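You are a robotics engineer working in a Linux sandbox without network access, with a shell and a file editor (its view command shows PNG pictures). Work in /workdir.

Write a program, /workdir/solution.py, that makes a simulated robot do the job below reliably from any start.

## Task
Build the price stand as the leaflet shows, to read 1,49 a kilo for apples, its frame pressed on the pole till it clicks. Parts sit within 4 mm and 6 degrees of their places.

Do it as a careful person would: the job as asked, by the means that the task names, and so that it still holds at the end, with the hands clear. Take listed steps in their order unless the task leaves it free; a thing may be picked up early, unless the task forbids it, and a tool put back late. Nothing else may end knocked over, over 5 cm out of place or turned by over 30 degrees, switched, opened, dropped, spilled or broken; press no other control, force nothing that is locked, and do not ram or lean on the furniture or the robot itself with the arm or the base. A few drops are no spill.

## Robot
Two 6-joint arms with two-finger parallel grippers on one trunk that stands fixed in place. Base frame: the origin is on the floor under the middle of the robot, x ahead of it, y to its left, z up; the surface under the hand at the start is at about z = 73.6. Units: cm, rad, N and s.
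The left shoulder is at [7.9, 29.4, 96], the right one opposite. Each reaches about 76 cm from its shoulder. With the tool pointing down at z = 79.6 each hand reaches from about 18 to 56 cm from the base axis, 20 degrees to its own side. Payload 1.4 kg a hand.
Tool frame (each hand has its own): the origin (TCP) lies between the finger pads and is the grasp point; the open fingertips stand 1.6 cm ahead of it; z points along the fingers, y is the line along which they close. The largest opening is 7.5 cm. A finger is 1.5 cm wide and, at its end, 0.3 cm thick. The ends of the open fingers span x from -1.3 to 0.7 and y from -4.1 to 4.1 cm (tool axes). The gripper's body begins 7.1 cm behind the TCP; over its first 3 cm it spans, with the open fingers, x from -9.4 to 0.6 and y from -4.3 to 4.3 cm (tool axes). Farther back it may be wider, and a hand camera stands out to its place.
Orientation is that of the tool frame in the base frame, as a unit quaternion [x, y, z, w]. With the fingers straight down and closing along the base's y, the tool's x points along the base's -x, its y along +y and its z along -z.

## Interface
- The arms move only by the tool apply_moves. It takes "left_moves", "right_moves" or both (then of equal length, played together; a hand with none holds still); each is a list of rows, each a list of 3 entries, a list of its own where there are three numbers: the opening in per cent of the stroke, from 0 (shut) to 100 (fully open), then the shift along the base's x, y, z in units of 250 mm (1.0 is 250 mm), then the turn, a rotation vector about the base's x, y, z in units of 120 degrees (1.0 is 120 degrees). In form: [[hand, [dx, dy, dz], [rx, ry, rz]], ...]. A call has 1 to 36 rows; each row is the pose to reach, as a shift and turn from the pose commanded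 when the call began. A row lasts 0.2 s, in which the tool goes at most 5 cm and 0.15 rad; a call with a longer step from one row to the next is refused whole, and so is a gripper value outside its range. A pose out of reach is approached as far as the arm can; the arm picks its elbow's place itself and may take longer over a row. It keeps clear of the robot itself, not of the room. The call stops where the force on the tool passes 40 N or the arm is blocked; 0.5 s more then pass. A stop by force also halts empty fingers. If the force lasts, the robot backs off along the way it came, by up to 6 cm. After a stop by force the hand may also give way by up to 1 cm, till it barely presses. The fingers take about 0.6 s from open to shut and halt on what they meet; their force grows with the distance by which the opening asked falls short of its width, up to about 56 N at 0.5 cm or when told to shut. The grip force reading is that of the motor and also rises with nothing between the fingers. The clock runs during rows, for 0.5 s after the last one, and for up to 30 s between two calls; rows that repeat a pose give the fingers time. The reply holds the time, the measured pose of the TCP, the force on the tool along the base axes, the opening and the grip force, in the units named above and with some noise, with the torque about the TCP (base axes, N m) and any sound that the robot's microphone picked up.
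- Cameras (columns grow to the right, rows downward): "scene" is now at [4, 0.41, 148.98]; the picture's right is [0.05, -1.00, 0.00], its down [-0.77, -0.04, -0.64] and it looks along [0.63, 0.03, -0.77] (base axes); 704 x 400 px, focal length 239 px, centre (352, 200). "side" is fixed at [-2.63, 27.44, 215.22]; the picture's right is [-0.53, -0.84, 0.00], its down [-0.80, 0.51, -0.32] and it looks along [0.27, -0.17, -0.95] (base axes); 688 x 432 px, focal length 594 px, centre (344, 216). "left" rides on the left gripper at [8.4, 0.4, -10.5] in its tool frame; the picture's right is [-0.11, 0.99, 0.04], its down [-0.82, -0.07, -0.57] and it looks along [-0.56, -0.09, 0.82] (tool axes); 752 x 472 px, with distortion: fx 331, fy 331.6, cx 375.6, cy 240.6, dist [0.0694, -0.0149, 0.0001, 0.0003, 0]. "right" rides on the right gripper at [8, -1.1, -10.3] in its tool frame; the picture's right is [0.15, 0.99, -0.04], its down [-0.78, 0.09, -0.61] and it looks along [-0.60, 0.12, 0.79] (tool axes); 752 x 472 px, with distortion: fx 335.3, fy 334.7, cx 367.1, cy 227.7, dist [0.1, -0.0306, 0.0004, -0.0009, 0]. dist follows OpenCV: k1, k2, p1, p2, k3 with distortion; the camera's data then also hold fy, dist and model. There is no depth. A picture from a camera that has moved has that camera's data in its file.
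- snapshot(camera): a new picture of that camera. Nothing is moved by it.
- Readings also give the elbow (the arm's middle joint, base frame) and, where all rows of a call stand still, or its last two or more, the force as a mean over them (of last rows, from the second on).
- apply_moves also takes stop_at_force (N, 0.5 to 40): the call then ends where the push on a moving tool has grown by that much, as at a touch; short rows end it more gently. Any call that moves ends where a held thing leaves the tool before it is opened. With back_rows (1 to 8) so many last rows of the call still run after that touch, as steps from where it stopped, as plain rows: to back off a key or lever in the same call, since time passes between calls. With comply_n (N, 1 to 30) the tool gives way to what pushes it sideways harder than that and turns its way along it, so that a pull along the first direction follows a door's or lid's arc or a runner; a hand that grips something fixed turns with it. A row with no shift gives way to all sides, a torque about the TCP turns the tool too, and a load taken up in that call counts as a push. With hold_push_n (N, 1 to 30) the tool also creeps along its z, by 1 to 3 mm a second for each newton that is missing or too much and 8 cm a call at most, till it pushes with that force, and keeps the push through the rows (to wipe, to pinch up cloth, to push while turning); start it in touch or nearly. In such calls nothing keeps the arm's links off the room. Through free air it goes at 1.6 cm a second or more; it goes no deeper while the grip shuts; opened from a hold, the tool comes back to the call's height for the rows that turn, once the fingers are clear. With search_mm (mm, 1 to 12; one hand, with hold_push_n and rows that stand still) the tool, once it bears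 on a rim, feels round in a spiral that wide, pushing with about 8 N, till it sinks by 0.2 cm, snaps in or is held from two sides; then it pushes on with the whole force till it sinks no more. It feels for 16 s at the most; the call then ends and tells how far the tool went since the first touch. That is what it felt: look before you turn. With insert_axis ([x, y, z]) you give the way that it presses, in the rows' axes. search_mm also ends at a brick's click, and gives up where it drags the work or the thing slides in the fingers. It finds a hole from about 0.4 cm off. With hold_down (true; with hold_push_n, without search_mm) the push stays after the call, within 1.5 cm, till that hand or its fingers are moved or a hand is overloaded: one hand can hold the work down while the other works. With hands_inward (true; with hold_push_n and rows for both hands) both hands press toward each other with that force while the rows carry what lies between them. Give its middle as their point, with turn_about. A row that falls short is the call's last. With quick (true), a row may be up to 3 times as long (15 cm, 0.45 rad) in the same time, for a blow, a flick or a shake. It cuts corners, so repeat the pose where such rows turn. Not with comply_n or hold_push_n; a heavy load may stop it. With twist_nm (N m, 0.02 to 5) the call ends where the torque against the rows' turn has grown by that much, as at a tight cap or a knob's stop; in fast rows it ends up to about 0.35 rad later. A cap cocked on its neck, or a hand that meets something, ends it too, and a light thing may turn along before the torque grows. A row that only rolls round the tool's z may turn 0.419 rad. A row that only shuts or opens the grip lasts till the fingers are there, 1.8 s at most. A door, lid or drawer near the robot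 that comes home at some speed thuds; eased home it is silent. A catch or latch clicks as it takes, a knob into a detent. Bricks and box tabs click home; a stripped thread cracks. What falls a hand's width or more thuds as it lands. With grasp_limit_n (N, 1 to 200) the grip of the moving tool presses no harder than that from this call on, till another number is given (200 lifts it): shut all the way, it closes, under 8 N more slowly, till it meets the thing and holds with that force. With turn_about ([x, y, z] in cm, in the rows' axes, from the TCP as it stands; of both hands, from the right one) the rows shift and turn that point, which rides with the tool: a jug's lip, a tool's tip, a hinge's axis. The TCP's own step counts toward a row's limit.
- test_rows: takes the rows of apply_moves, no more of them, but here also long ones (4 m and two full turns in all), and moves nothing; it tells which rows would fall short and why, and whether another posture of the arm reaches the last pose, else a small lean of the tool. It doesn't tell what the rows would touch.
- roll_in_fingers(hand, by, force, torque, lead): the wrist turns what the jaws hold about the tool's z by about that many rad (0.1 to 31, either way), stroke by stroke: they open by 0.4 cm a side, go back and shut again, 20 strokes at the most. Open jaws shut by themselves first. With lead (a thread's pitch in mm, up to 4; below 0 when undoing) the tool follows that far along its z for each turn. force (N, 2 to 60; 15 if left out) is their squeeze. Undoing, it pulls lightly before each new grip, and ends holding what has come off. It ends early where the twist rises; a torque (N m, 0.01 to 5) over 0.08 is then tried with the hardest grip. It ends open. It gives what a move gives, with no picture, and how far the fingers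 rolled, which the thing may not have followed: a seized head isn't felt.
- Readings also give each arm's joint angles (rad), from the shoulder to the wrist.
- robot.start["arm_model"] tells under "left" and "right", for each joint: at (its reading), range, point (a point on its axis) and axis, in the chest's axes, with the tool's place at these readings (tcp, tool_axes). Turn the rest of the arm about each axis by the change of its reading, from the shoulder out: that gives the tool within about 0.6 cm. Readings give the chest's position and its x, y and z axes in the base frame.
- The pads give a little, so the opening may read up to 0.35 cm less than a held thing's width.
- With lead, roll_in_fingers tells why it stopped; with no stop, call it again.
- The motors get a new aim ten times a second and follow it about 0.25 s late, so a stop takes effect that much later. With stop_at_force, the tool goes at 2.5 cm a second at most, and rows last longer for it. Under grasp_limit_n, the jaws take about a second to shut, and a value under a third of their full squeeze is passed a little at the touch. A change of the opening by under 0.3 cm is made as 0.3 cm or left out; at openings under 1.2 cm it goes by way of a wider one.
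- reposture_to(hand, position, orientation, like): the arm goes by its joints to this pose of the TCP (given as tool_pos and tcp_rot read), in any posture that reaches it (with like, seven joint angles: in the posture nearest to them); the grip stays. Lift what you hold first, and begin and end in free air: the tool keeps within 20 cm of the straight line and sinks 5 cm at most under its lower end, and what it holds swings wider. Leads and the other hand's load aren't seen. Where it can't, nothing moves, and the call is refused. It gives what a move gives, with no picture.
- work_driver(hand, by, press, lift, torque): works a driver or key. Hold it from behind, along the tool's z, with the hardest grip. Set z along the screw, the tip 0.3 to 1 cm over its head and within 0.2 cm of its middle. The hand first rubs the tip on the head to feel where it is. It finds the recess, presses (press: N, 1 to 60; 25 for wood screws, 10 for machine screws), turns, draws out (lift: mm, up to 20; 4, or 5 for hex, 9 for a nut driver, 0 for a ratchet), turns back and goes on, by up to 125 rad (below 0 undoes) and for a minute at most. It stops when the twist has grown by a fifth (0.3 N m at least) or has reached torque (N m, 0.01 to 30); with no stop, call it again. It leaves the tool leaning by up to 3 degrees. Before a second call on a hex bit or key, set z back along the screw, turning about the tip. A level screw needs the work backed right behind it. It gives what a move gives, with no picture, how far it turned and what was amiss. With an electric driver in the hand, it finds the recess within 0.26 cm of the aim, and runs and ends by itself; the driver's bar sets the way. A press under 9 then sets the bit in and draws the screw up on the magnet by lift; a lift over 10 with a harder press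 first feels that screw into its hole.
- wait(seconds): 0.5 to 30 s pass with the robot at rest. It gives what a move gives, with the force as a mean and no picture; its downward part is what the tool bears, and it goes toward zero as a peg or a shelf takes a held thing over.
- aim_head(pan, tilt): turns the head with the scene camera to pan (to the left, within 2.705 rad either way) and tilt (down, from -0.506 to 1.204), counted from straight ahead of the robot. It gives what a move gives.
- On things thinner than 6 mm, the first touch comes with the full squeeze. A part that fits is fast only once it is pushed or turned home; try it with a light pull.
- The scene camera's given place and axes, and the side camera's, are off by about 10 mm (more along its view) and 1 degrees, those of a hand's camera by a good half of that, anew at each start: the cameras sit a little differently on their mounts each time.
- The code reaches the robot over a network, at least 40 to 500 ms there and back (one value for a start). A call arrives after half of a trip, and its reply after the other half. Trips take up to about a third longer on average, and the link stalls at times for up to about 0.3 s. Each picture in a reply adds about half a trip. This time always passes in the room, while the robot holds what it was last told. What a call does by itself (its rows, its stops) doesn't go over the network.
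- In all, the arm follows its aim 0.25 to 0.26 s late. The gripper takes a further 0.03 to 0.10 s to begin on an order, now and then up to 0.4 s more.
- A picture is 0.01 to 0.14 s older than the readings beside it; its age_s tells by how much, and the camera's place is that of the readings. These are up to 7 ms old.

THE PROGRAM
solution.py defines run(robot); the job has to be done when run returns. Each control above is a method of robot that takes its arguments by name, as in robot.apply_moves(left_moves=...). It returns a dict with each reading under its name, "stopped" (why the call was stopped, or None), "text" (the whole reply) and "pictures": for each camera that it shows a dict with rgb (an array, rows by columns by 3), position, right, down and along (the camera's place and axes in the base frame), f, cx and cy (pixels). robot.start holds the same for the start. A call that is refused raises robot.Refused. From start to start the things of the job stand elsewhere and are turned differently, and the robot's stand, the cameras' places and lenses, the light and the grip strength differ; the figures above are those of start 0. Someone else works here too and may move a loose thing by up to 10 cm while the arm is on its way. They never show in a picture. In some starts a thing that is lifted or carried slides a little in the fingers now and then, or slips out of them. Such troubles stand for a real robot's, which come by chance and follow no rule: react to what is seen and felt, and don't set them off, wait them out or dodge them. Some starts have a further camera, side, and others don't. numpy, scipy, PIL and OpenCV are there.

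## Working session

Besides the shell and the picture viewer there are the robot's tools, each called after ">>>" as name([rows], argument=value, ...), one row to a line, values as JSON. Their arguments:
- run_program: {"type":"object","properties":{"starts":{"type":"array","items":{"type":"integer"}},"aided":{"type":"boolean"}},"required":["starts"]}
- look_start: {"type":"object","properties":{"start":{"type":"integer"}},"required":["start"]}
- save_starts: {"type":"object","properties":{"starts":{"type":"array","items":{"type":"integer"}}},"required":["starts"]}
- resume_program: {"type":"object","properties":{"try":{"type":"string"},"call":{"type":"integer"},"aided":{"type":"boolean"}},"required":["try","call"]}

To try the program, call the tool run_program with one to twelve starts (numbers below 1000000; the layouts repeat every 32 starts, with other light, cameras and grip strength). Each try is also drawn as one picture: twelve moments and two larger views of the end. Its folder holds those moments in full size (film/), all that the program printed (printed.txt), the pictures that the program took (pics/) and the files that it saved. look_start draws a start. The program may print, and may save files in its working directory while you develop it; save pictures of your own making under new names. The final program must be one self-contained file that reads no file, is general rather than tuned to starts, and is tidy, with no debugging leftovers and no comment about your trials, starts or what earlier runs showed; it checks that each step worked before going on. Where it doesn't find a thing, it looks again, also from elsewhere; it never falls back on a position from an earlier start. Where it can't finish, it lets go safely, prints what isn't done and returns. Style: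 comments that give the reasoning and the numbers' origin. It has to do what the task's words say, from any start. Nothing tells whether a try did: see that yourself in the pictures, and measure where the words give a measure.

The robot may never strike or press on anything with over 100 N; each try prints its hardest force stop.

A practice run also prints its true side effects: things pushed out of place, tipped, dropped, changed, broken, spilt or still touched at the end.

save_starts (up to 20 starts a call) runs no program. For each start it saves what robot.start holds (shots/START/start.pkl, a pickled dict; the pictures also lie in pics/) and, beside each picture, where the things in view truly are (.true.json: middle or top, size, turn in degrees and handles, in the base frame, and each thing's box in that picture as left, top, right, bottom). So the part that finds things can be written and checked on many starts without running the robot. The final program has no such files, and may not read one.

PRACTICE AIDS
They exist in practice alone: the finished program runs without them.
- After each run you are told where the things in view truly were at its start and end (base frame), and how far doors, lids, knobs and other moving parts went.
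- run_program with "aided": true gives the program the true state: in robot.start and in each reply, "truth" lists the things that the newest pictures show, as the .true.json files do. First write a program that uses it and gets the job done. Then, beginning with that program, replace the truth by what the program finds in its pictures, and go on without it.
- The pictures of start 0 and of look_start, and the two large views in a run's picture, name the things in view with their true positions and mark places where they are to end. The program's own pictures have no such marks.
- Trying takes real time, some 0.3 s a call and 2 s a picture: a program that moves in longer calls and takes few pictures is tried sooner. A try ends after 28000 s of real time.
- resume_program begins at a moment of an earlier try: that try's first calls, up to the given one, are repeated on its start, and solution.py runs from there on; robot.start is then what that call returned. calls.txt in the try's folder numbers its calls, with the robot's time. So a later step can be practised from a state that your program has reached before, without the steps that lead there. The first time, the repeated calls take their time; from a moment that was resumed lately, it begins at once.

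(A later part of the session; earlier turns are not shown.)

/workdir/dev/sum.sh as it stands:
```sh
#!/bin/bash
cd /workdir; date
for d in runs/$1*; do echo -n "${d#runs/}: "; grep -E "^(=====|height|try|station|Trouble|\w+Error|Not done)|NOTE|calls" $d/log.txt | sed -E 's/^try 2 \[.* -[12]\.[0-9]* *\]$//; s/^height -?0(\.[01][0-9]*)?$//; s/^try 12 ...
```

>>> run_program(starts=[563,564,565,566,567,568,569,570,571,572,573,574])

```text
start 563: the program ran to its end; ended at 1059 s after 391 calls; force stops 0; side effects: none; picture: runs/068_start563/film.png
truly, at the start (base frame, cm): price stand foot middle [57.9, -0.6, 75.7], turned 98.0 degrees; square pole middle [57.8, 22.5, 79.1], turned -64.0 degrees; figure one tile middle [40.2, -26.2, 77.8], turned -120.0 degrees; figure four tile middle [46.6, -29.9, 77.8], turned -120.0 degrees; figure nine tile middle [46.8, -14.6, 77.8], turned -119.0 degrees; kilo tile middle [53.3, -18.4, 77.8], turned -120.0 degrees; apple card middle [53.4, 32.9, 80.9], turned -70.0 degrees; price frame middle [38.9, 12.9, 75.2], turned -138.0 degrees; figure seven tile middle [43.5, -20.4, 77.8], turned -120.0 degrees; tile rack middle [46.6, -22.2, 75.5], turned -120.0 degrees; figure six tile middle [49.9, -24.1, 77.8], turned -120.0 degrees; parts board middle [53.6, 28.8, 75.8], turned -61.0 degrees
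truly, at the end (base frame, cm): price stand foot middle [32.2, -8.3, 75.7], turned 45.0 degrees; square pole middle [32.2, -8.3, 78.9], turned 45.0 degrees; figure one tile middle [27.3, -4.2, 86.7], turned -45.0 degrees; figure four tile middle [30.3, -7.1, 86.7], turned -45.0 degrees; figure nine tile middle [33.3, -10.1, 86.7], turned -45.0 degrees; kilo tile middle [36.3, -13.1, 86.7], turned -45.0 degrees; apple card middle [41.6, 11.4, 74.4], turned -59.0 degrees; price frame middle [32.2, -8.3, 84.8], turned -45.0 degrees

start 564: the program ran to its end; ended at 840 s after 356 calls; force stops 0; side effects: none; picture: runs/068_start564/film.png
truly, at the start (base frame, cm): price stand foot middle [46.8, 7.9, 76.0], turned -95.0 degrees; square pole middle [47.9, 30.2, 79.9], turned 152.0 degrees; figure one tile middle [45.4, -26.5, 78.4], turned -82.0 degrees; figure four tile middle [53.6, -25.4, 78.4], turned -82.0 degrees; figure nine tile middle [43.4, -11.4, 78.4], turned -82.0 degrees; kilo tile middle [51.8, -10.2, 78.4], turned -82.0 degrees; apple card middle [59.3, 38.0, 81.9], turned -122.0 degrees; price frame middle [42.2, 46.3, 75.9], turned 18.0 degrees; figure seven tile middle [44.4, -18.9, 78.4], turned -82.0 degrees; parts board middle [53.6, 37.8, 76.1], turned -122.0 degrees; tile rack middle [48.5, -18.4, 75.7], turned -82.0 degrees; figure six tile middle [52.8, -17.8, 78.4], turned -82.0 degrees
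truly, at the end (base frame, cm): price stand foot middle [29.6, -26.0, 76.0], turned -115.0 degrees; square pole middle [29.5, -26.0, 79.7], turned -25.0 degrees; figure one tile middle [22.7, -23.4, 88.6], turned -25.0 degrees; figure four tile middle [27.1, -25.4, 88.6], turned -25.0 degrees; figure nine tile middle [31.5, -27.5, 88.6], turned -25.0 degrees; kilo tile middle [35.9, -29.6, 88.6], turned -25.0 degrees; apple card middle [29.7, -25.8, 92.1], turned -25.0 degrees; price frame middle [29.5, -26.0, 86.5], turned -25.0 degrees; parts board middle [53.6, 37.8, 76.1], turned -122.0 degrees

start 565: the program ran to its end; ended at 686 s after 290 calls; force stops 0; side effects: none; picture: runs/068_start565/film.png
truly, at the start (base frame, cm): price stand foot middle [38.3, -8.1, 76.1], turned -3.0 degrees; square pole middle [57.7, 3.0, 79.8], turned 89.0 degrees; figure one tile middle [43.2, -32.5, 78.4], turned -137.0 degrees; figure four tile middle [48.7, -38.4, 78.4], turned -137.0 degrees; figure nine tile middle [53.9, -22.5, 78.4], turned -137.0 degrees; kilo tile middle [59.4, -28.5, 78.4], turned -137.0 degrees; apple card middle [63.9, 16.9, 81.8], turned -97.0 degrees; price frame middle [49.3, 27.5, 76.1], turned 32.0 degrees; parts board middle [59.0, 14.4, 76.2], turned -97.0 degrees; figure seven tile middle [48.5, -27.5, 78.4], turned -137.0 degrees; figure six tile middle [54.1, -33.5, 78.4], turned -137.0 degrees; tile rack middle [51.4, -30.6, 75.8], turned -137.0 degrees
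truly, at the end (base frame, cm): price stand foot middle [38.3, -8.1, 76.1], turned -3.0 degrees; square pole middle [38.3, -8.1, 79.6], turned -3.0 degrees; figure one tile middle [38.2, -1.1, 88.1], turned -93.0 degrees; figure four tile middle [37.9, -5.7, 88.1], turned -93.0 degrees; figure nine tile middle [37.6, -10.4, 88.1], turned -93.0 degrees; kilo tile middle [37.4, -15.0, 88.1], turned -93.0 degrees; apple card middle [38.6, -8.1, 91.5], turned -93.0 degrees; price frame middle [38.3, -8.1, 86.1], turned -93.0 degrees; figure seven tile middle [48.5, -27.5, 78.4], turned -137.0 degrees; figure six tile middle [54.0, -33.4, 78.4], turned -137.0 degrees; tile rack middle [51.4, -30.6, 75.8], turned -137.0 degrees

start 566: the program ran to its end; ended at 758 s after 309 calls; force stops 0; side effects: none; picture: runs/068_start566/film.png
truly, at the start (base frame, cm): price stand foot middle [40.2, 7.6, 76.2], turned 143.0 degrees; square pole middle [42.2, 29.1, 80.2], turned -162.0 degrees; figure one tile middle [39.3, -23.5, 78.7], turned -115.0 degrees; figure four tile middle [47.1, -27.1, 78.7], turned -115.0 degrees; figure nine tile middle [45.5, -9.3, 78.7], turned -115.0 degrees; kilo tile middle [53.6, -13.0, 78.7], turned -115.0 degrees; apple card middle [43.6, 45.2, 82.3], turned -77.0 degrees; price frame middle [32.1, 34.7, 76.6], turned -159.0 degrees; parts board middle [39.6, 41.0, 76.3], turned -77.0 degrees; figure seven tile middle [42.3, -16.3, 78.7], turned -115.0 degrees; figure six tile middle [50.3, -20.0, 78.7], turned -115.0 degrees; tile rack middle [46.3, -18.2, 76.0], turned -115.0 degrees
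truly, at the end (base frame, cm): price stand foot middle [27.4, 0.0, 76.2], turned 95.0 degrees; square pole middle [27.4, 0.1, 80.0], turned -85.0 degrees; figure one tile middle [26.0, 7.4, 89.0], turned -85.0 degrees; figure four tile middle [26.6, 2.5, 89.0], turned -85.0 degrees; figure nine tile middle [27.0, -2.4, 89.0], turned -85.0 degrees; kilo tile middle [27.5, -7.3, 89.0], turned -85.0 degrees; apple card middle [27.8, 0.0, 92.6], turned -85.0 degrees; price frame middle [27.4, 0.1, 86.9], turned -85.0 degrees; parts board middle [39.6, 41.0, 76.3], turned -77.0 degrees

start 567: the program ran to its end; ended at 739 s after 320 calls; force stops 0; side effects: none; picture: runs/068_start567/film.png
truly, at the start (base frame, cm): price stand foot middle [35.7, 6.3, 75.5], turned -176.0 degrees; square pole middle [45.3, 34.9, 79.1], turned 45.0 degrees; figure one tile middle [50.0, -6.4, 77.7], turned -96.0 degrees; figure four tile middle [57.5, -7.2, 77.7], turned -96.0 degrees; figure nine tile middle [51.5, 7.5, 77.7], turned -96.0 degrees; kilo tile middle [59.0, 6.7, 77.7], turned -96.0 degrees; apple card middle [39.8, 47.1, 81.0], turned -51.0 degrees; price frame middle [34.5, 30.0, 75.5], turned 69.0 degrees; parts board middle [38.4, 43.5, 75.6], turned -51.0 degrees; figure seven tile middle [50.8, 0.5, 77.7], turned -96.0 degrees; tile rack middle [54.5, 0.1, 75.3], turned -96.0 degrees; figure six tile middle [58.3, -0.3, 77.7], turned -96.0 degrees; leaflet middle [72.5, 21.5, 87.2], turned -81.0 degrees
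truly, at the end (base frame, cm): price stand foot middle [32.8, 0.7, 75.5], turned 45.0 degrees; square pole middle [32.7, 0.7, 78.9], turned -45.0 degrees; figure one tile middle [27.7, 5.1, 87.1], turned -45.0 degrees; figure four tile middle [30.8, 2.0, 87.1], turned -45.0 degrees; figure nine tile middle [34.0, -1.1, 87.1], turned -45.0 degrees; kilo tile middle [37.1, -4.3, 87.0], turned -45.0 degrees; apple card middle [33.0, 0.9, 90.3], turned -45.0 degrees; price frame middle [32.7, 0.7, 85.1], turned -45.0 degrees; parts board middle [38.5, 43.5, 75.6], turned -51.0 degrees

start 568: the program ran to its end; ended at 738 s after 309 calls; force stops 0; side effects: none; picture: runs/068_start568/film.png
truly, at the start (base frame, cm): price stand foot middle [49.3, 7.1, 74.8], turned 40.0 degrees; square pole middle [41.5, 25.1, 78.5], turned 80.0 degrees; figure one tile middle [43.4, -22.7, 77.1], turned -88.0 degrees; figure four tile middle [51.1, -22.5, 77.1], turned -88.0 degrees; figure nine tile middle [43.0, -8.4, 77.1], turned -88.0 degrees; kilo tile middle [50.7, -8.2, 77.1], turned -88.0 degrees; apple card middle [48.4, 38.3, 80.5], turned -100.0 degrees; price frame middle [65.9, 20.9, 74.3], turned 92.0 degrees; parts board middle [43.5, 36.2, 74.9], turned -100.0 degrees; figure seven tile middle [43.2, -15.6, 77.1], turned -88.0 degrees; tile rack middle [47.1, -15.5, 74.6], turned -88.0 degrees; figure six tile middle [50.9, -15.3, 77.1], turned -88.0 degrees
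truly, at the end (base frame, cm): price stand foot middle [32.1, 10.3, 74.8], turned -5.0 degrees; figure one tile middle [25.3, 10.4, 86.7], turned -5.0 degrees; figure four tile middle [29.7, 10.0, 86.7], turned -5.0 degrees; figure nine tile middle [34.3, 9.5, 86.7], turned -5.0 degrees; kilo tile middle [38.9, 9.1, 86.7], turned -5.0 degrees; apple card middle [32.2, 10.6, 90.0], turned -5.0 degrees; price frame middle [32.1, 10.3, 84.7], turned -5.0 degrees; parts board middle [43.5, 36.2, 74.9], turned -100.0 degrees

start 569: the program ran to its end; ended at 907 s after 348 calls; force stops 0; side effects: none; picture: runs/068_start569/film.png
truly, at the start (base frame, cm): price stand foot middle [40.7, 9.7, 76.0], turned -117.0 degrees; square pole middle [52.5, 23.0, 79.5], turned 160.0 degrees; figure one tile middle [38.8, -28.0, 78.2], turned -84.0 degrees; figure four tile middle [46.2, -27.2, 78.2], turned -84.0 degrees; figure nine tile middle [37.3, -14.4, 78.2], turned -84.0 degrees; kilo tile middle [44.7, -13.6, 78.2], turned -84.0 degrees; apple card middle [60.9, 34.6, 81.3], turned -108.0 degrees; price frame middle [34.0, 47.2, 75.5], turned 100.0 degrees; figure seven tile middle [38.1, -21.2, 78.2], turned -84.0 degrees; figure six tile middle [45.4, -20.4, 78.2], turned -84.0 degrees; tile rack middle [41.7, -20.8, 75.8], turned -84.0 degrees; parts board middle [55.9, 33.2, 76.1], turned -108.0 degrees
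truly, at the end (base frame, cm): price stand foot middle [33.9, 0.5, 76.0], turned 176.0 degrees; square pole middle [33.9, 0.5, 79.3], turned 86.0 degrees; figure one tile middle [27.4, 0.5, 87.3], turned -4.0 degrees; figure four tile middle [31.7, 0.2, 87.3], turned -4.0 degrees; figure nine tile middle [36.0, -0.1, 87.3], turned -4.0 degrees; kilo tile middle [40.4, -0.4, 87.3], turned -4.0 degrees; apple card middle [34.0, 0.8, 90.5], turned -4.0 degrees; price frame middle [33.9, 0.5, 85.4], turned -4.0 degrees; figure seven tile middle [38.1, -21.2, 78.2], turned -84.0 degrees

start 570: the program ran to its end; ended at 790 s after 310 calls; force stops 0; side effects: none; picture: runs/068_start570/film.png
truly, at the start (base frame, cm): price stand foot middle [34.3, -1.9, 76.4], turned -10.0 degrees; square pole middle [52.3, 16.7, 79.9], turned 71.0 degrees; figure one tile middle [29.5, -28.6, 78.6], turned -94.0 degrees; figure four tile middle [36.8, -29.1, 78.6], turned -94.0 degrees; figure nine tile middle [30.5, -15.0, 78.6], turned -94.0 degrees; kilo tile middle [37.8, -15.5, 78.6], turned -94.0 degrees; apple card middle [58.4, 26.6, 81.7], turned -101.0 degrees; price frame middle [34.3, 20.8, 75.9], turned -35.0 degrees; figure seven tile middle [30.0, -21.8, 78.6], turned -94.0 degrees; figure six tile middle [37.3, -22.3, 78.6], turned -94.0 degrees; tile rack middle [33.6, -22.0, 76.2], turned -94.0 degrees; parts board middle [53.7, 24.7, 76.5], turned -101.0 degrees; leaflet middle [65.9, -16.0, 88.2], turned -92.0 degrees
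truly, at the end (base frame, cm): price stand foot middle [34.3, -1.9, 76.4], turned -10.0 degrees; square pole middle [34.3, -1.9, 79.7], turned -10.0 degrees; figure one tile middle [34.9, 4.6, 87.7], turned -100.0 degrees; figure four tile middle [34.2, 0.4, 87.7], turned -100.0 degrees; figure nine tile middle [33.4, -3.9, 87.7], turned -100.0 degrees; kilo tile middle [32.7, -8.2, 87.7], turned -100.0 degrees; apple card middle [34.7, -2.0, 90.8], turned -100.0 degrees; price frame middle [34.3, -1.9, 85.8], turned -100.0 degrees; figure seven tile middle [30.0, -21.8, 78.6], turned -94.0 degrees; figure six tile middle [37.3, -22.3, 78.6], turned -94.0 degrees; tile rack middle [33.7, -22.0, 76.2], turned -94.0 degrees

start 571: the program ran to its end; ended at 787 s after 328 calls; force stops 0; side effects: none; picture: runs/068_start571/film.png
truly, at the start (base frame, cm): price stand foot middle [57.8, 8.3, 76.2], turned 93.0 degrees; square pole middle [52.2, 20.1, 79.7], turned 105.0 degrees; figure one tile middle [47.0, -27.9, 78.4], turned -85.0 degrees; figure four tile middle [54.3, -27.2, 78.4], turned -85.0 degrees; figure nine tile middle [45.7, -14.3, 78.4], turned -85.0 degrees; kilo tile middle [53.0, -13.6, 78.4], turned -85.0 degrees; apple card middle [53.1, 34.3, 81.6], turned -76.0 degrees; price frame middle [40.2, 40.1, 76.6], turned -22.0 degrees; parts board middle [49.6, 30.5, 76.3], turned -76.0 degrees; figure seven tile middle [46.3, -21.1, 78.4], turned -85.0 degrees; tile rack middle [50.0, -20.8, 76.0], turned -85.0 degrees; figure six tile middle [53.6, -20.4, 78.4], turned -85.0 degrees
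truly, at the end (base frame, cm): price stand foot middle [34.8, -6.1, 76.2], turned 45.0 degrees; square pole middle [34.8, -6.1, 79.5], turned 45.0 degrees; figure one tile middle [29.8, -1.9, 87.5], turned -44.0 degrees; figure four tile middle [32.9, -4.9, 87.5], turned -44.0 degrees; figure nine tile middle [36.0, -8.0, 87.5], turned -44.0 degrees; kilo tile middle [39.1, -11.0, 87.5], turned -44.0 degrees; apple card middle [35.1, -5.9, 90.7], turned -44.0 degrees; price frame middle [34.8, -6.1, 85.6], turned -44.0 degrees; parts board middle [49.6, 30.5, 76.3], turned -76.0 degrees

start 572: the program ran to its end; ended at 805 s after 320 calls; force stops 0; side effects: none; picture: runs/068_start572/film.png
truly, at the start (base frame, cm): price stand foot middle [37.5, 8.4, 75.1], turned 11.0 degrees; square pole middle [41.3, 20.2, 78.6], turned 69.0 degrees; figure one tile middle [49.3, -28.9, 77.3], turned -46.0 degrees; figure four tile middle [54.5, -23.9, 77.3], turned -46.0 degrees; figure nine tile middle [39.9, -19.3, 77.3], turned -46.0 degrees; kilo tile middle [45.1, -14.3, 77.3], turned -46.0 degrees; apple card middle [50.0, 31.1, 80.4], turned -111.0 degrees; price frame middle [37.3, 36.4, 75.3], turned 11.0 degrees; figure seven tile middle [44.6, -24.1, 77.3], turned -46.0 degrees; figure six tile middle [49.8, -19.1, 77.3], turned -46.0 degrees; tile rack middle [47.2, -21.6, 74.9], turned -46.0 degrees; parts board middle [45.1, 30.0, 75.2], turned -111.0 degrees; leaflet middle [67.7, 12.1, 86.9], turned -89.0 degrees
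truly, at the end (base frame, cm): price stand foot middle [29.1, 3.7, 75.1], turned -5.0 degrees; square pole middle [29.1, 3.7, 78.4], turned -5.0 degrees; figure one tile middle [22.7, 3.9, 86.2], turned -5.0 degrees; figure four tile middle [26.9, 3.5, 86.2], turned -6.0 degrees; figure nine tile middle [31.1, 3.0, 86.2], turned -6.0 degrees; kilo tile middle [35.4, 2.6, 86.2], turned -6.0 degrees; apple card middle [29.1, 4.0, 89.3], turned -5.0 degrees; price frame middle [29.1, 3.7, 84.4], turned -6.0 degrees; parts board middle [45.3, 30.0, 75.2], turned -111.0 degrees; figure seven tile middle [44.7, -24.1, 77.3], turned -46.0 degrees

start 573: the program ran to its end; ended at 819 s after 311 calls; force stops 0; side effects: none; picture: runs/068_start573/film.png
truly, at the start (base frame, cm): price stand foot middle [41.4, -11.5, 75.3], turned -19.0 degrees; square pole middle [48.9, 9.4, 79.0], turned 106.0 degrees; figure one tile middle [45.3, -39.4, 77.6], turned -42.0 degrees; figure four tile middle [50.6, -33.6, 77.6], turned -42.0 degrees; figure nine tile middle [34.3, -29.8, 77.6], turned -42.0 degrees; kilo tile middle [39.9, -23.6, 77.6], turned -42.0 degrees; apple card middle [51.3, 24.4, 81.0], turned -82.0 degrees; price frame middle [38.3, 23.9, 75.5], turned 42.0 degrees; figure seven tile middle [39.7, -34.7, 77.6], turned -42.0 degrees; figure six tile middle [45.3, -28.5, 77.6], turned -42.0 degrees; tile rack middle [42.5, -31.6, 75.1], turned -42.0 degrees; parts board middle [47.2, 20.8, 75.4], turned -82.0 degrees
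truly, at the end (base frame, cm): price stand foot middle [32.2, -3.8, 75.3], turned -45.0 degrees; square pole middle [32.2, -3.9, 78.8], turned 46.0 degrees; figure one tile middle [26.9, 0.6, 87.3], turned -44.0 degrees; figure four tile middle [30.1, -2.6, 87.3], turned -44.0 degrees; figure nine tile middle [33.5, -5.8, 87.3], turned -44.0 degrees; kilo tile middle [36.8, -9.1, 87.3], turned -44.0 degrees; apple card middle [32.4, -3.7, 90.7], turned -44.0 degrees; price frame middle [32.2, -3.9, 85.3], turned -44.0 degrees; figure seven tile middle [39.8, -34.6, 77.6], turned -43.0 degrees; tile rack middle [42.5, -31.6, 75.1], turned -43.0 degrees; figure six tile middle [45.3, -28.6, 77.6], turned -43.0 degrees

start 574: the program ran to its end; ended at 814 s after 323 calls; force stops 0; side effects: none; picture: runs/068_start574/film.png
truly, at the start (base frame, cm): price stand foot middle [48.9, 5.4, 76.6], turned -101.0 degrees; square pole middle [57.9, 24.0, 80.4], turned 105.0 degrees; figure one tile middle [45.8, -26.8, 78.9], turned -71.0 degrees; figure four tile middle [53.4, -24.1, 78.9], turned -71.0 degrees; figure nine tile middle [40.9, -12.7, 78.9], turned -71.0 degrees; kilo tile middle [48.8, -9.9, 78.9], turned -71.0 degrees; apple card middle [60.5, 39.3, 82.4], turned -82.0 degrees; price frame middle [46.4, 27.8, 76.7], turned -20.0 degrees; figure seven tile middle [43.4, -19.7, 78.9], turned -71.0 degrees; parts board middle [56.3, 35.6, 76.7], turned -82.0 degrees; tile rack middle [47.2, -18.4, 76.3], turned -71.0 degrees; figure six tile middle [51.2, -17.0, 78.9], turned -71.0 degrees
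truly, at the end (base frame, cm): price stand foot middle [31.5, -26.4, 76.6], turned -4.0 degrees; square pole middle [31.5, -26.4, 80.2], turned -3.0 degrees; figure one tile middle [24.3, -26.6, 88.9], turned -3.0 degrees; figure four tile middle [29.0, -26.8, 88.9], turned -3.0 degrees; figure nine tile middle [33.8, -27.1, 88.9], turned -3.0 degrees; kilo tile middle [38.6, -27.3, 88.9], turned -3.0 degrees; apple card middle [60.5, 39.3, 82.4], turned -82.0 degrees; price frame middle [31.5, -26.4, 86.8], turned -3.0 degrees; figure seven tile middle [43.4, -19.6, 78.9], turned -71.0 degrees; parts board middle [56.3, 35.6, 76.7], turned -82.0 degrees
```

```bash
cd /workdir && dev/sum.sh 068
```

```text
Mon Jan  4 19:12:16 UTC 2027
068_start563: |su |fo ! the foot can't be seen where expected |fo |po |fr |on |fo |ni |ki |ca  [277] SLIP |ca ! the card can't be found |ca ! the card can't be found |ca ! the card can't be found |ca ! the card can't be found |ca ! the card can't be found |ca ! the card can't be found |ca ! the card can't be found |ca ! the card can't be found Not done: card, check time 1866 calls 391 
068_start564: |su |fo |po |fr ! the frame can't be seen where expected |fr try 17 |on |fo |ni |ki |ca |ch time 1639 calls 356 
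068_start565: |su |fo |po |fr |on |fo |ni |ki |ca height -0.27 |ch time 1321 calls 290 
068_start566: |su |fo |po |fr try 17 |on |fo |ni |ki |ca height -0.24 |ch time 1412 calls 309 
068_start567: |su |fo |po |fr |on |fo |ni |ki |ca |ch time 1541 calls 320 
068_start568: |su |fo |po |fr |on |fo |ni |ki |ca |ch time 1526 calls 309 
068_start569: |su |fo |po try 2 [-0.04 -0.28 -0.76] try rock |fr try 17 |on |fo |ni |ki |ca |ch time 1812 calls 348 
068_start570: |su |fo |po |fr try 2 [-0.31 0.25 -0.01] try 2 [-0.21 0.18 -0.02] try 17 |on |fo |ni |ki |ca |ch height -0.2 time 1600 calls 310 
068_start571: |su |fo |po |fr |on |fo height -0.26 |ni |ki |ca height -0.21 |ch time 1593 calls 328 
068_start572: |su |fo |po |fr ! the frame can't be seen where expected |fr |on |fo |ni |ki |ca |ch time 1673 calls 320 
068_start573: |su |fo |po |fr try 2 [-0.08 0.11 -0.76] |on |fo |ni |ki |ca height -0.22 |ch time 1560 calls 311 
068_start574: |su |fo |po |fr |on |fo |ni |ki |ca ! no hand can reach the card |ca ! no hand can reach the card |ca ! no hand can reach the card |ca ! no hand can reach the card |ca ! no hand can reach the card |ca ! no hand can reach the card |ca ! no hand can reach the card |ca ! no hand can reach the card |ca ! no hand can reach the card Not done: card, check time 1509 calls 323 
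```

```bash
cd /workdir && ls runs | tail -5 && wc -l src/*.py && cat dev/stat2.py && python3 dev/stat2.py 068_start574
```

```text
068_start570
068_start571
068_start572
068_start573
068_start574
   115 src/a_geom.py
   329 src/b_arm.py
   379 src/c_vision.py
   261 src/d_world.py
   295 src/e_rig.py
   362 src/f_survey.py
   310 src/g_hands.py
   308 src/h_job.py
  2359 total
# stat2.py RUN: the stations that are tried, with each part's cost
exec(open('/workdir/dev/replay.py').read())
_e=Job.effort;_p=Job.plan;cur=[]
def plan(s,name,G,goals,*a,**k):
    o=_p(s,name,G,goals,*a,**k);cur.append('%.0f%s'%(o[0],o[1].side[0]) if o else 'X');return o
def effort(s,M):
    cur.clear();r=_e(s,M);print('  ',M[:2,3].round(),'%.0f'%np.degrees(yaw_of(M)),'%.1f'%r,*cur);return r
Job.plan=plan;Job.effort=effort
for run in sys.argv[1:]:
    g=load(Job,Nobody(),f'/workdir/runs/{run}/state_before_foot.pkl');g.daring=0
    print(run,'scale %.2f'%g.world.scale,'brink',g.brink);g.choose_station();print('  ->',g.station[:2,3],'%.0f'%np.degrees(yaw_of(g.station)))
068_start574 scale 1.05 brink [25.5   0.11]
   [49.  6.] -101 127.6 2l X X X 3l 3r X
   [49.  6.] -11 64.1 2l X 3r 6r 2l 8r 14l
   [38.  4.] -5 36.9 2l 8l 2r 2r 3r 7r 13l
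   [ 30. -26.] -5 32.8 3l 7l 2r 2r 2r 2r 15l
   [ 32. -32.] -45 33.4 4l 7l 2r 2r 2r 2r 13l
   [34.  0.] -85 74.9 2l X 5r 3r 2r 2r X
   [ 32. -28.] -65 48.4 3l 7l 2r 2r 2r 2r X
   [36.  2.] -25 53.4 2l 8l 2r 2r 3r 6r X
   [ 32. -32.] -145 72.8 3l X 3r 2r 2r 2r X
   [ 30. -34.] -5 49.6 4l 7l 2r 2r 2r 2r X
  -> [ 30. -26.] -5
```

```bash
cd /workdir && cat src/h_job.py
```

```text
# ------------------------------------------------------------------- the job

SEATED = (0.03, 0.03, 0.03, 0.02, 0.02, 0.025)
ENTERED = (0.04, 0.04, 0.6, 0.02, 0.02, 0.025)
ROUND = np.array([(1, 0, 0), (0, 1, 0), (-1, 0, 0), (0, -1, 0), (1, 0, 0), (0, 0, 0)])


class Job(Hands):
    """The leaflet's steps."""

    def seats(self, name):
        """A part's seats on its parent. The pole and the foot are square, so only
        the frame decides which way the stand faces."""
        seats = self.world.at(*JOINTS[name].seat) @ QUARTERS
        if name == "frame":
            return seats[[np.argmin(apart(self.world.poses["pole"] @ seats, self.station)[1])]]
        return seats if name == "pole" else seats[:1]

    def effort(self, station):
        """The cost of the whole job with the stand at a station, by a dry run."""
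        world, total, self.station = self.world, 0, station
        saved = dict(world.poses), dict(world.rests)
        world.poses["foot"] = station
        for name, joint in list(JOINTS.items())[1:]:
            goals = world.poses[joint.parent] @ self.seats(name)
            total += (self.plan(name, Grasps(world, kind_of(name)), goals, tries=6) or [30])[0]
            world.poses[name], world.rests[name] = goals[0], (joint.parent, SEATED, None)
        world.poses, world.rests = saved
        return total

    def rough_effort(self, stations):
        """The same for many stations at once, by the arms' reach alone."""
        world, total, seats = self.world, 0, {"table": stations[:, None, None]}

        def least(arm, costs):
            """Over some of the cheaper grasps, and the four ways round of a square part."""
            i = self.rng.permutation(np.flatnonzero(costs <= costs.min() + 5))[:48 // len(turns)]
            slack = np.min([arm.joints(seats[name] @ turns @ M @ grasps.tool[i])[1] for M in ways], axis=0)
            return np.min(costs[i] + np.where(slack > 0, 2 / (0.5 + abs(slack)), np.inf), axis=(1, 2))

        for name, joint in JOINTS.items():
            seats[name], grasps = seats[joint.parent] @ world.at(*joint.seat), Grasps(world, kind_of(name))
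            turns = rz(np.arange(4 if name in ("foot", "pole") else 1)[:, None] * np.pi / 2)
            ways, costs = (np.eye(4), HOVER @ joint.poses(world.scale)[0]), []
            for arm in self.arms:
                picks = self.pick_costs(arm, name, grasps)
                costs += [least(arm, picks), picks.min() + HANDOVER + least(arm.other, 3 * grasps.cost)]
            total += np.min(costs, axis=0).clip(0, 30)
        return total

    def choose_station(self):
        """Where to build: a free spot, well on the table, that the parts get to
        with little strain and few changes of hands. Near the middle, the idle hand
        can look on best."""
        world, others = self.world, [n for n in self.world.poses if n != "foot"]
        x, y, yaw = grid(range(28, 51, 2), range(-36, 37, 2), rad(range(-145, 0, 20)))
        stations = shift(x, y, world.table) @ rz(yaw)
        foot, frame = placed(stations, world.balls("foot")), placed(stations, world.balls("frame", shift(0, 0, 5))[::3])
        room = world.room(np.hstack([foot, frame]), only=others)
        jut = np.maximum(0.5 - self.inland(foot), 0)
        free, cost = (room > 1.5) & (jut < 2.5), np.full(len(x), np.inf)
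        extra = 0.12 * np.hypot(x - 33, y) + abs(yaw + rad(45)) + 5 / np.maximum(room, 1) + 3 * jut
        if free.any():
            cost[free] = extra[free] + self.rough_effort(stations[free])
        tried = [(self.effort(M) + 1, M) for M in world.poses["foot"] @ QUARTERS
                 if -2.2 < yaw_of(M) < 0 and not self.holder("foot")]
        while len(tried) < 10 and np.isfinite(cost.min()):
            i = np.argmin(cost)
            tried.append((self.effort(stations[i]) + extra[i], stations[i]))
            # What the rough count has missed at this station, it will have at similar ones.
            distance = np.hypot(x - x[i], y - y[i]) / 15 + 2 * abs(yaw - yaw[i])
            cost += np.where(distance < 0.3, np.inf, np.clip(tried[-1][0] + 2 - cost[i], 0, 8) * np.exp(-distance ** 2))
        if not tried:
            raise Trouble("there is no room for the stand")
        self.station = min(tried, key=lambda option: option[0])[1]

    def place_foot(self):
        world = self.world
        self.choose_station()
        goals = self.station @ QUARTERS
        distance, angle = apart(goals, self.place("foot"))
        if not self.holder("foot") and np.any((distance < 1) & (angle < 0.1)):
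            return
        arm = self.fetch("foot", goals)
        goal = goals[np.argmin(self.put_costs(arm, "foot", inv(arm.in_hand)[None], vec(arm.width), goals))]
        self.reach(arm, shift(0, 0, LIFT["foot"]) @ goal @ inv(arm.in_hand))
        self.look([arm], ["foot"], ["foot"])
        arm.trace([shift(0, 0, z) @ world.level(self.place("foot")) @ inv(arm.in_hand) for z in (1.5, -0.8)], 0.5)
        world.move("foot", world.level(self.place("foot")))
        world.rests["foot"] = ("table", ON_TABLE, None)
        self.release(arm, 3)
        self.look([arm], ["foot"], ["foot"])

    def onlookers(self, arm, name, seat):
        """The hands that watch a part go in. The working hand's own camera sees a
        flat part edge-on and can mistake one wall for the next, so the other one
        looks on obliquely, best from the front."""
        def merit(direction):
            x, y, z = direction @ seat[:3, :3]
            return -abs(abs(y) - 0.6) - abs(z - 0.5) - 0.15 * y

        half, _, height = self.world.shape(name).hi.max(0)
        points = apply(seat @ self.world.at(0, 0, JOINTS[name].depth), np.transpose(grid([-half, 0, half], [0], [-4, 1, height])))
        watching = self.face(arm.other, points, merit, (23, 28, 33, 38), self.world.company("foot") + [name],
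                             busy=arm.joints(seat @ inv(arm.in_hand))[0])
        return [arm, arm.other] if watching else [arm]

    def insert(self, name):
        world, joint = self.world, JOINTS[name]
        seats = self.seats(name)
        arm = self.fetch(name, world.poses[joint.parent] @ seats)
        seat = seats[np.argmin(self.put_costs(arm, name, inv(arm.in_hand)[None], vec(arm.width), world.poses[joint.parent] @ seats))]
        marks, way, peg = world.company("foot") + [name], joint.poses(world.scale), joint.way is SPIRAL
        home = 0.5 if kind_of(name) == "tile" else -0.4     # a tile drops its last bit: the fingers don't fit into its pocket

        def tool(M):
            return world.poses[joint.parent] @ seat @ M @ inv(arm.in_hand)

        def offset():
            return (inv(world.poses[joint.parent] @ seat) @ self.place(name))[:3, 3]

        def watch():
            before = arm.in_hand
            self.look(eyes, marks, [name, joint.parent])
            if apart(before, arm.in_hand)[1] > 0.2:     # too much for the way as it was planned
                raise Trouble(f"the {name} has turned in the fingers")
            self.note("off", twist(inv(world.poses[joint.parent] @ seat) @ self.place(name)))

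        def down():
            return "snap" in arm.heard or offset()[2] < home + 1.4

        def enter(way, limit):
            """One try to get the part into its opening and down. Beside its opening
            it would be 0.7 cm off or more; the cameras may err by `limit`."""
            watch()
            arm.line(tool(way[0]), step=0.5)
            watch()
            arm.settle(tool(way[0]), vec(0.12, 0.12, 0.35, 0.025, 0.025, 0.015), arm.in_hand)
            against = shift(*-0.25 * peg * arm.skid())
            arm.trace([tool(way[1]), *against @ tool(way[2:-1]), tool(way[-1])], 0.2)
            if "snap" in arm.heard:
                return True
            watch()
            x, y, z = offset()
            self.note("try", len(eyes), np.round([x, y, z - joint.depth * world.scale], 2))
            if abs(x) > limit + 0.15 or abs(y) > limit or z > joint.depth * world.scale - 0.45:
                return False
            arm.trace([tool(shift(0, 0, max(z, home))), tool(shift(0, 0, home))], 0.3)
            if not down():      # askew, it wedges; rocking by 3 degrees frees it
                self.note("try", "rock")
                arm.trace([tool(turn(0.05 * side * [peg, 1, 0], joint.depth * UP) @ shift(0, 0, home)) for side in ROUND], 0.3)
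            return down()

        self.reach(arm, tool(HOVER @ way[0]))
        self.note("mark", name)
        eyes, bias = self.onlookers(arm, name, world.poses[joint.parent] @ seat), np.zeros(3)
        for limit in (0.33, 0.4, 0.45, 0.5):
            if enter(shift(*bias) @ way, limit):
                break
            bias -= 0.25 * peg * offset() * [1, 1, 0]       # or it would miss the same way again
            arm.trace([shift(0, 0, way[0][2, 3] + 1 - offset()[2]) @ arm.tool], 0.4)
        else:
            raise Trouble(f"the {name} doesn't go in")
        for force in (12, 17, 22, 27, 32) if name == "frame" else ():
            if "snap" not in arm.heard:
                arm.press(force)
                self.note("try", force)
        if name == "frame" and "snap" not in arm.heard:
            raise Trouble("the frame doesn't click")
        world.move(name, self.place(name))
        world.rests[name] = (joint.parent, ENTERED, seat)
        self.release(arm, 1.2)
        self.verify(eyes, [name])

    def verify(self, eyes, names):
        """Looks whether parts that were let go sit on their seats."""
        world = self.world
        for name in names:
            parent, _, seat = world.rests[name]
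            world.move(name, world.poses[parent] @ seat)
            # The click vouches for the frame's height.
            world.rests[name] = (parent, SEATED if name == "frame" else ENTERED, seat)
        self.look(eyes, world.company("foot"), names)
        for name in names:
            parent, _, seat = world.rests[name]
            height = (inv(world.poses[parent] @ seat) @ world.poses[name])[2, 3]
            self.note("height", height)
            if height > 0.35:
                raise Trouble(f"the {name} sits {height:.1f} cm too high")
            world.rests[name] = (parent, SEATED, seat)

    def inspect(self, names):
        """With the hands clear, looks at the stand from its front. Gives those of
        the parts that are not on their seats or don't read as they should, the
        latter with their reading."""
        world, amiss = self.world, {}
        points = apply(world.poses["foot"] @ rz(yaw_of(self.station) - yaw_of(world.poses["foot"])),
                       np.transpose(grid([-9, 0, 9], [0], [5, 14, 23])))
        front = unit(apply(world.poses["frame"] if world.rests["frame"][0] == "pole" else self.station, [0, -90, 40]) - points.mean(0))
        arm = next((arm for arm in self.arms[::-1] if self.face(arm, points, lambda u: 3 * u @ front, (26, 31, 36), world.company("foot"))), None)
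        if arm is None:
            raise Trouble("no hand gets to look at the stand")
        for name in names:
            label = None
            try:
                self.verify([arm], [name])
                label = kind_of(name) in ("tile", "card") and self.figure({arm.side: arm.view}, arm.side, name)
                if label and label not in name + " apples":
                    raise Trouble(f"the {name} reads as \"{label}\"")
            except Trouble as trouble:
                print("Check:", trouble)
                amiss[name] = label
        return amiss

    def withdraw(self):
        """Takes both arms away from the things, an empty hand along its fingers
        and a full one upward, and notes a part that has left its hand."""
        for arm in self.arms:
            if arm.held:
                arm.send([arm.aim])     # the fingers go on shutting
                if arm.width < 0.6 * arm.firm - 0.02:
                    self.world.settle(arm.held, self.world.level(self.place(arm.held)))
                    arm.held, arm.load = None, 0
        for arm in 2 * sorted(self.arms, key=lambda arm: bool(arm.held)):       # one may be in the other's way
            with contextlib.suppress(Trouble):
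                if self.room(arm, arm.q) < 2:
                    arm.trace([shift(0, 0, 5) @ arm.tool if arm.held else arm.tool @ BACK], 0.6)
            with contextlib.suppress(Trouble):
                self.park(arm)
                arm.opening = 0 if arm.held else STROKE     # shut, the fingers hide more from the camera

    def recover(self, name):
        """After a trouble: stands back and sees where things are now. Tells whether
        the part is in its place after all."""
        self.withdraw()
        arm = self.holder(name)
        if arm and name != "card":      # that one would fall flat, and can't be picked up then
            arm.setbacks += 1
            if arm.setbacks > 2:        # most likely it isn't held as it should be
                self.put_down(arm)
        views = self.overview()
        for plate in PLATES:
            if not self.holder(plate):
                self.seek(views, "scene", plate, 14) or self.seek(views, "scene", plate, *ANYWHERE)
        if self.holder(name) or name in ("foot", "check"):
            return False
        amiss = {name: None} if self.world.rests[name][2] is None else self.inspect([name])
        if amiss and amiss[name] != "back":
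            self.seek(views, "scene", name, 25)
            self.find(name, self.world.middle(name))
        return not amiss

    def put_down(self, arm):
        """Leaves what a hand holds on a free spot of the table, as low as it can."""
        world, name = self.world, arm.held
        x, y, yaw, pitch = grid(range(30, 56, 4), range(-44, 45, 4), rad(range(0, 360, 45)), rad([-45, 0, 45]))
        tools = shift(x, y, 0) @ rz(yaw) @ DOWN @ ry(pitch)
        tools = tools[self.inland(placed(tools, world.balls(name, arm.in_hand))) > 10]      # it may topple and roll
        heights = placed(tools, world.balls(name, arm.in_hand))[..., 2]
        tools[:, 2, 3] = world.table + 4 - np.minimum(heights.min(1), -2)
        q, slack = arm.joints(tools)
        i = np.argmax(np.minimum(np.minimum(self.room(arm, q), slack), 2.5) - 0.1 * np.ptp(heights, axis=1))
        self.go(arm, q[i])
        arm.trace([shift(0, 0, -4) @ tools[i]], 0.5)
        world.settle(name, self.place(name))
        self.release(arm, 3)
        self.park(arm)

    def step(self, name, attempt):
        """Does one step. Gives the steps that turn out to need doing again."""
        self.daring = 0.5 * min(attempt, 2)
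        if name == "survey":
            self.withdraw()
            self.survey(attempt)
        elif attempt and self.recover(name):
            pass
        elif name == "foot":
            self.place_foot()
        elif name == "check":
            self.withdraw()
            amiss = list(self.inspect(list(JOINTS)[3:]))
            return amiss + ["check"] * bool(amiss)
        else:
            self.insert(name)
        return []

    def build(self):
        steps, attempts = ["survey", *JOINTS, "check"], collections.Counter()
        while steps and attempts[steps[0]] < 9:
            name = steps[0]
            self.note("=====", name)
            try:
                steps = self.step(name, attempts[name]) + steps[1:]
            except (Trouble, self.robot.Refused) as trouble:
                print(f"Trouble with the {name}: {trouble}")
            attempts[name] += 1
        print("Not done: " + ", ".join(steps) if steps else "The price stand is built.")
        for arm in self.arms:
            with contextlib.suppress(Trouble, self.robot.Refused):
                self.withdraw()
                if arm.held:
                    self.put_down(arm)


def run(robot):
    Job(robot).build()
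```

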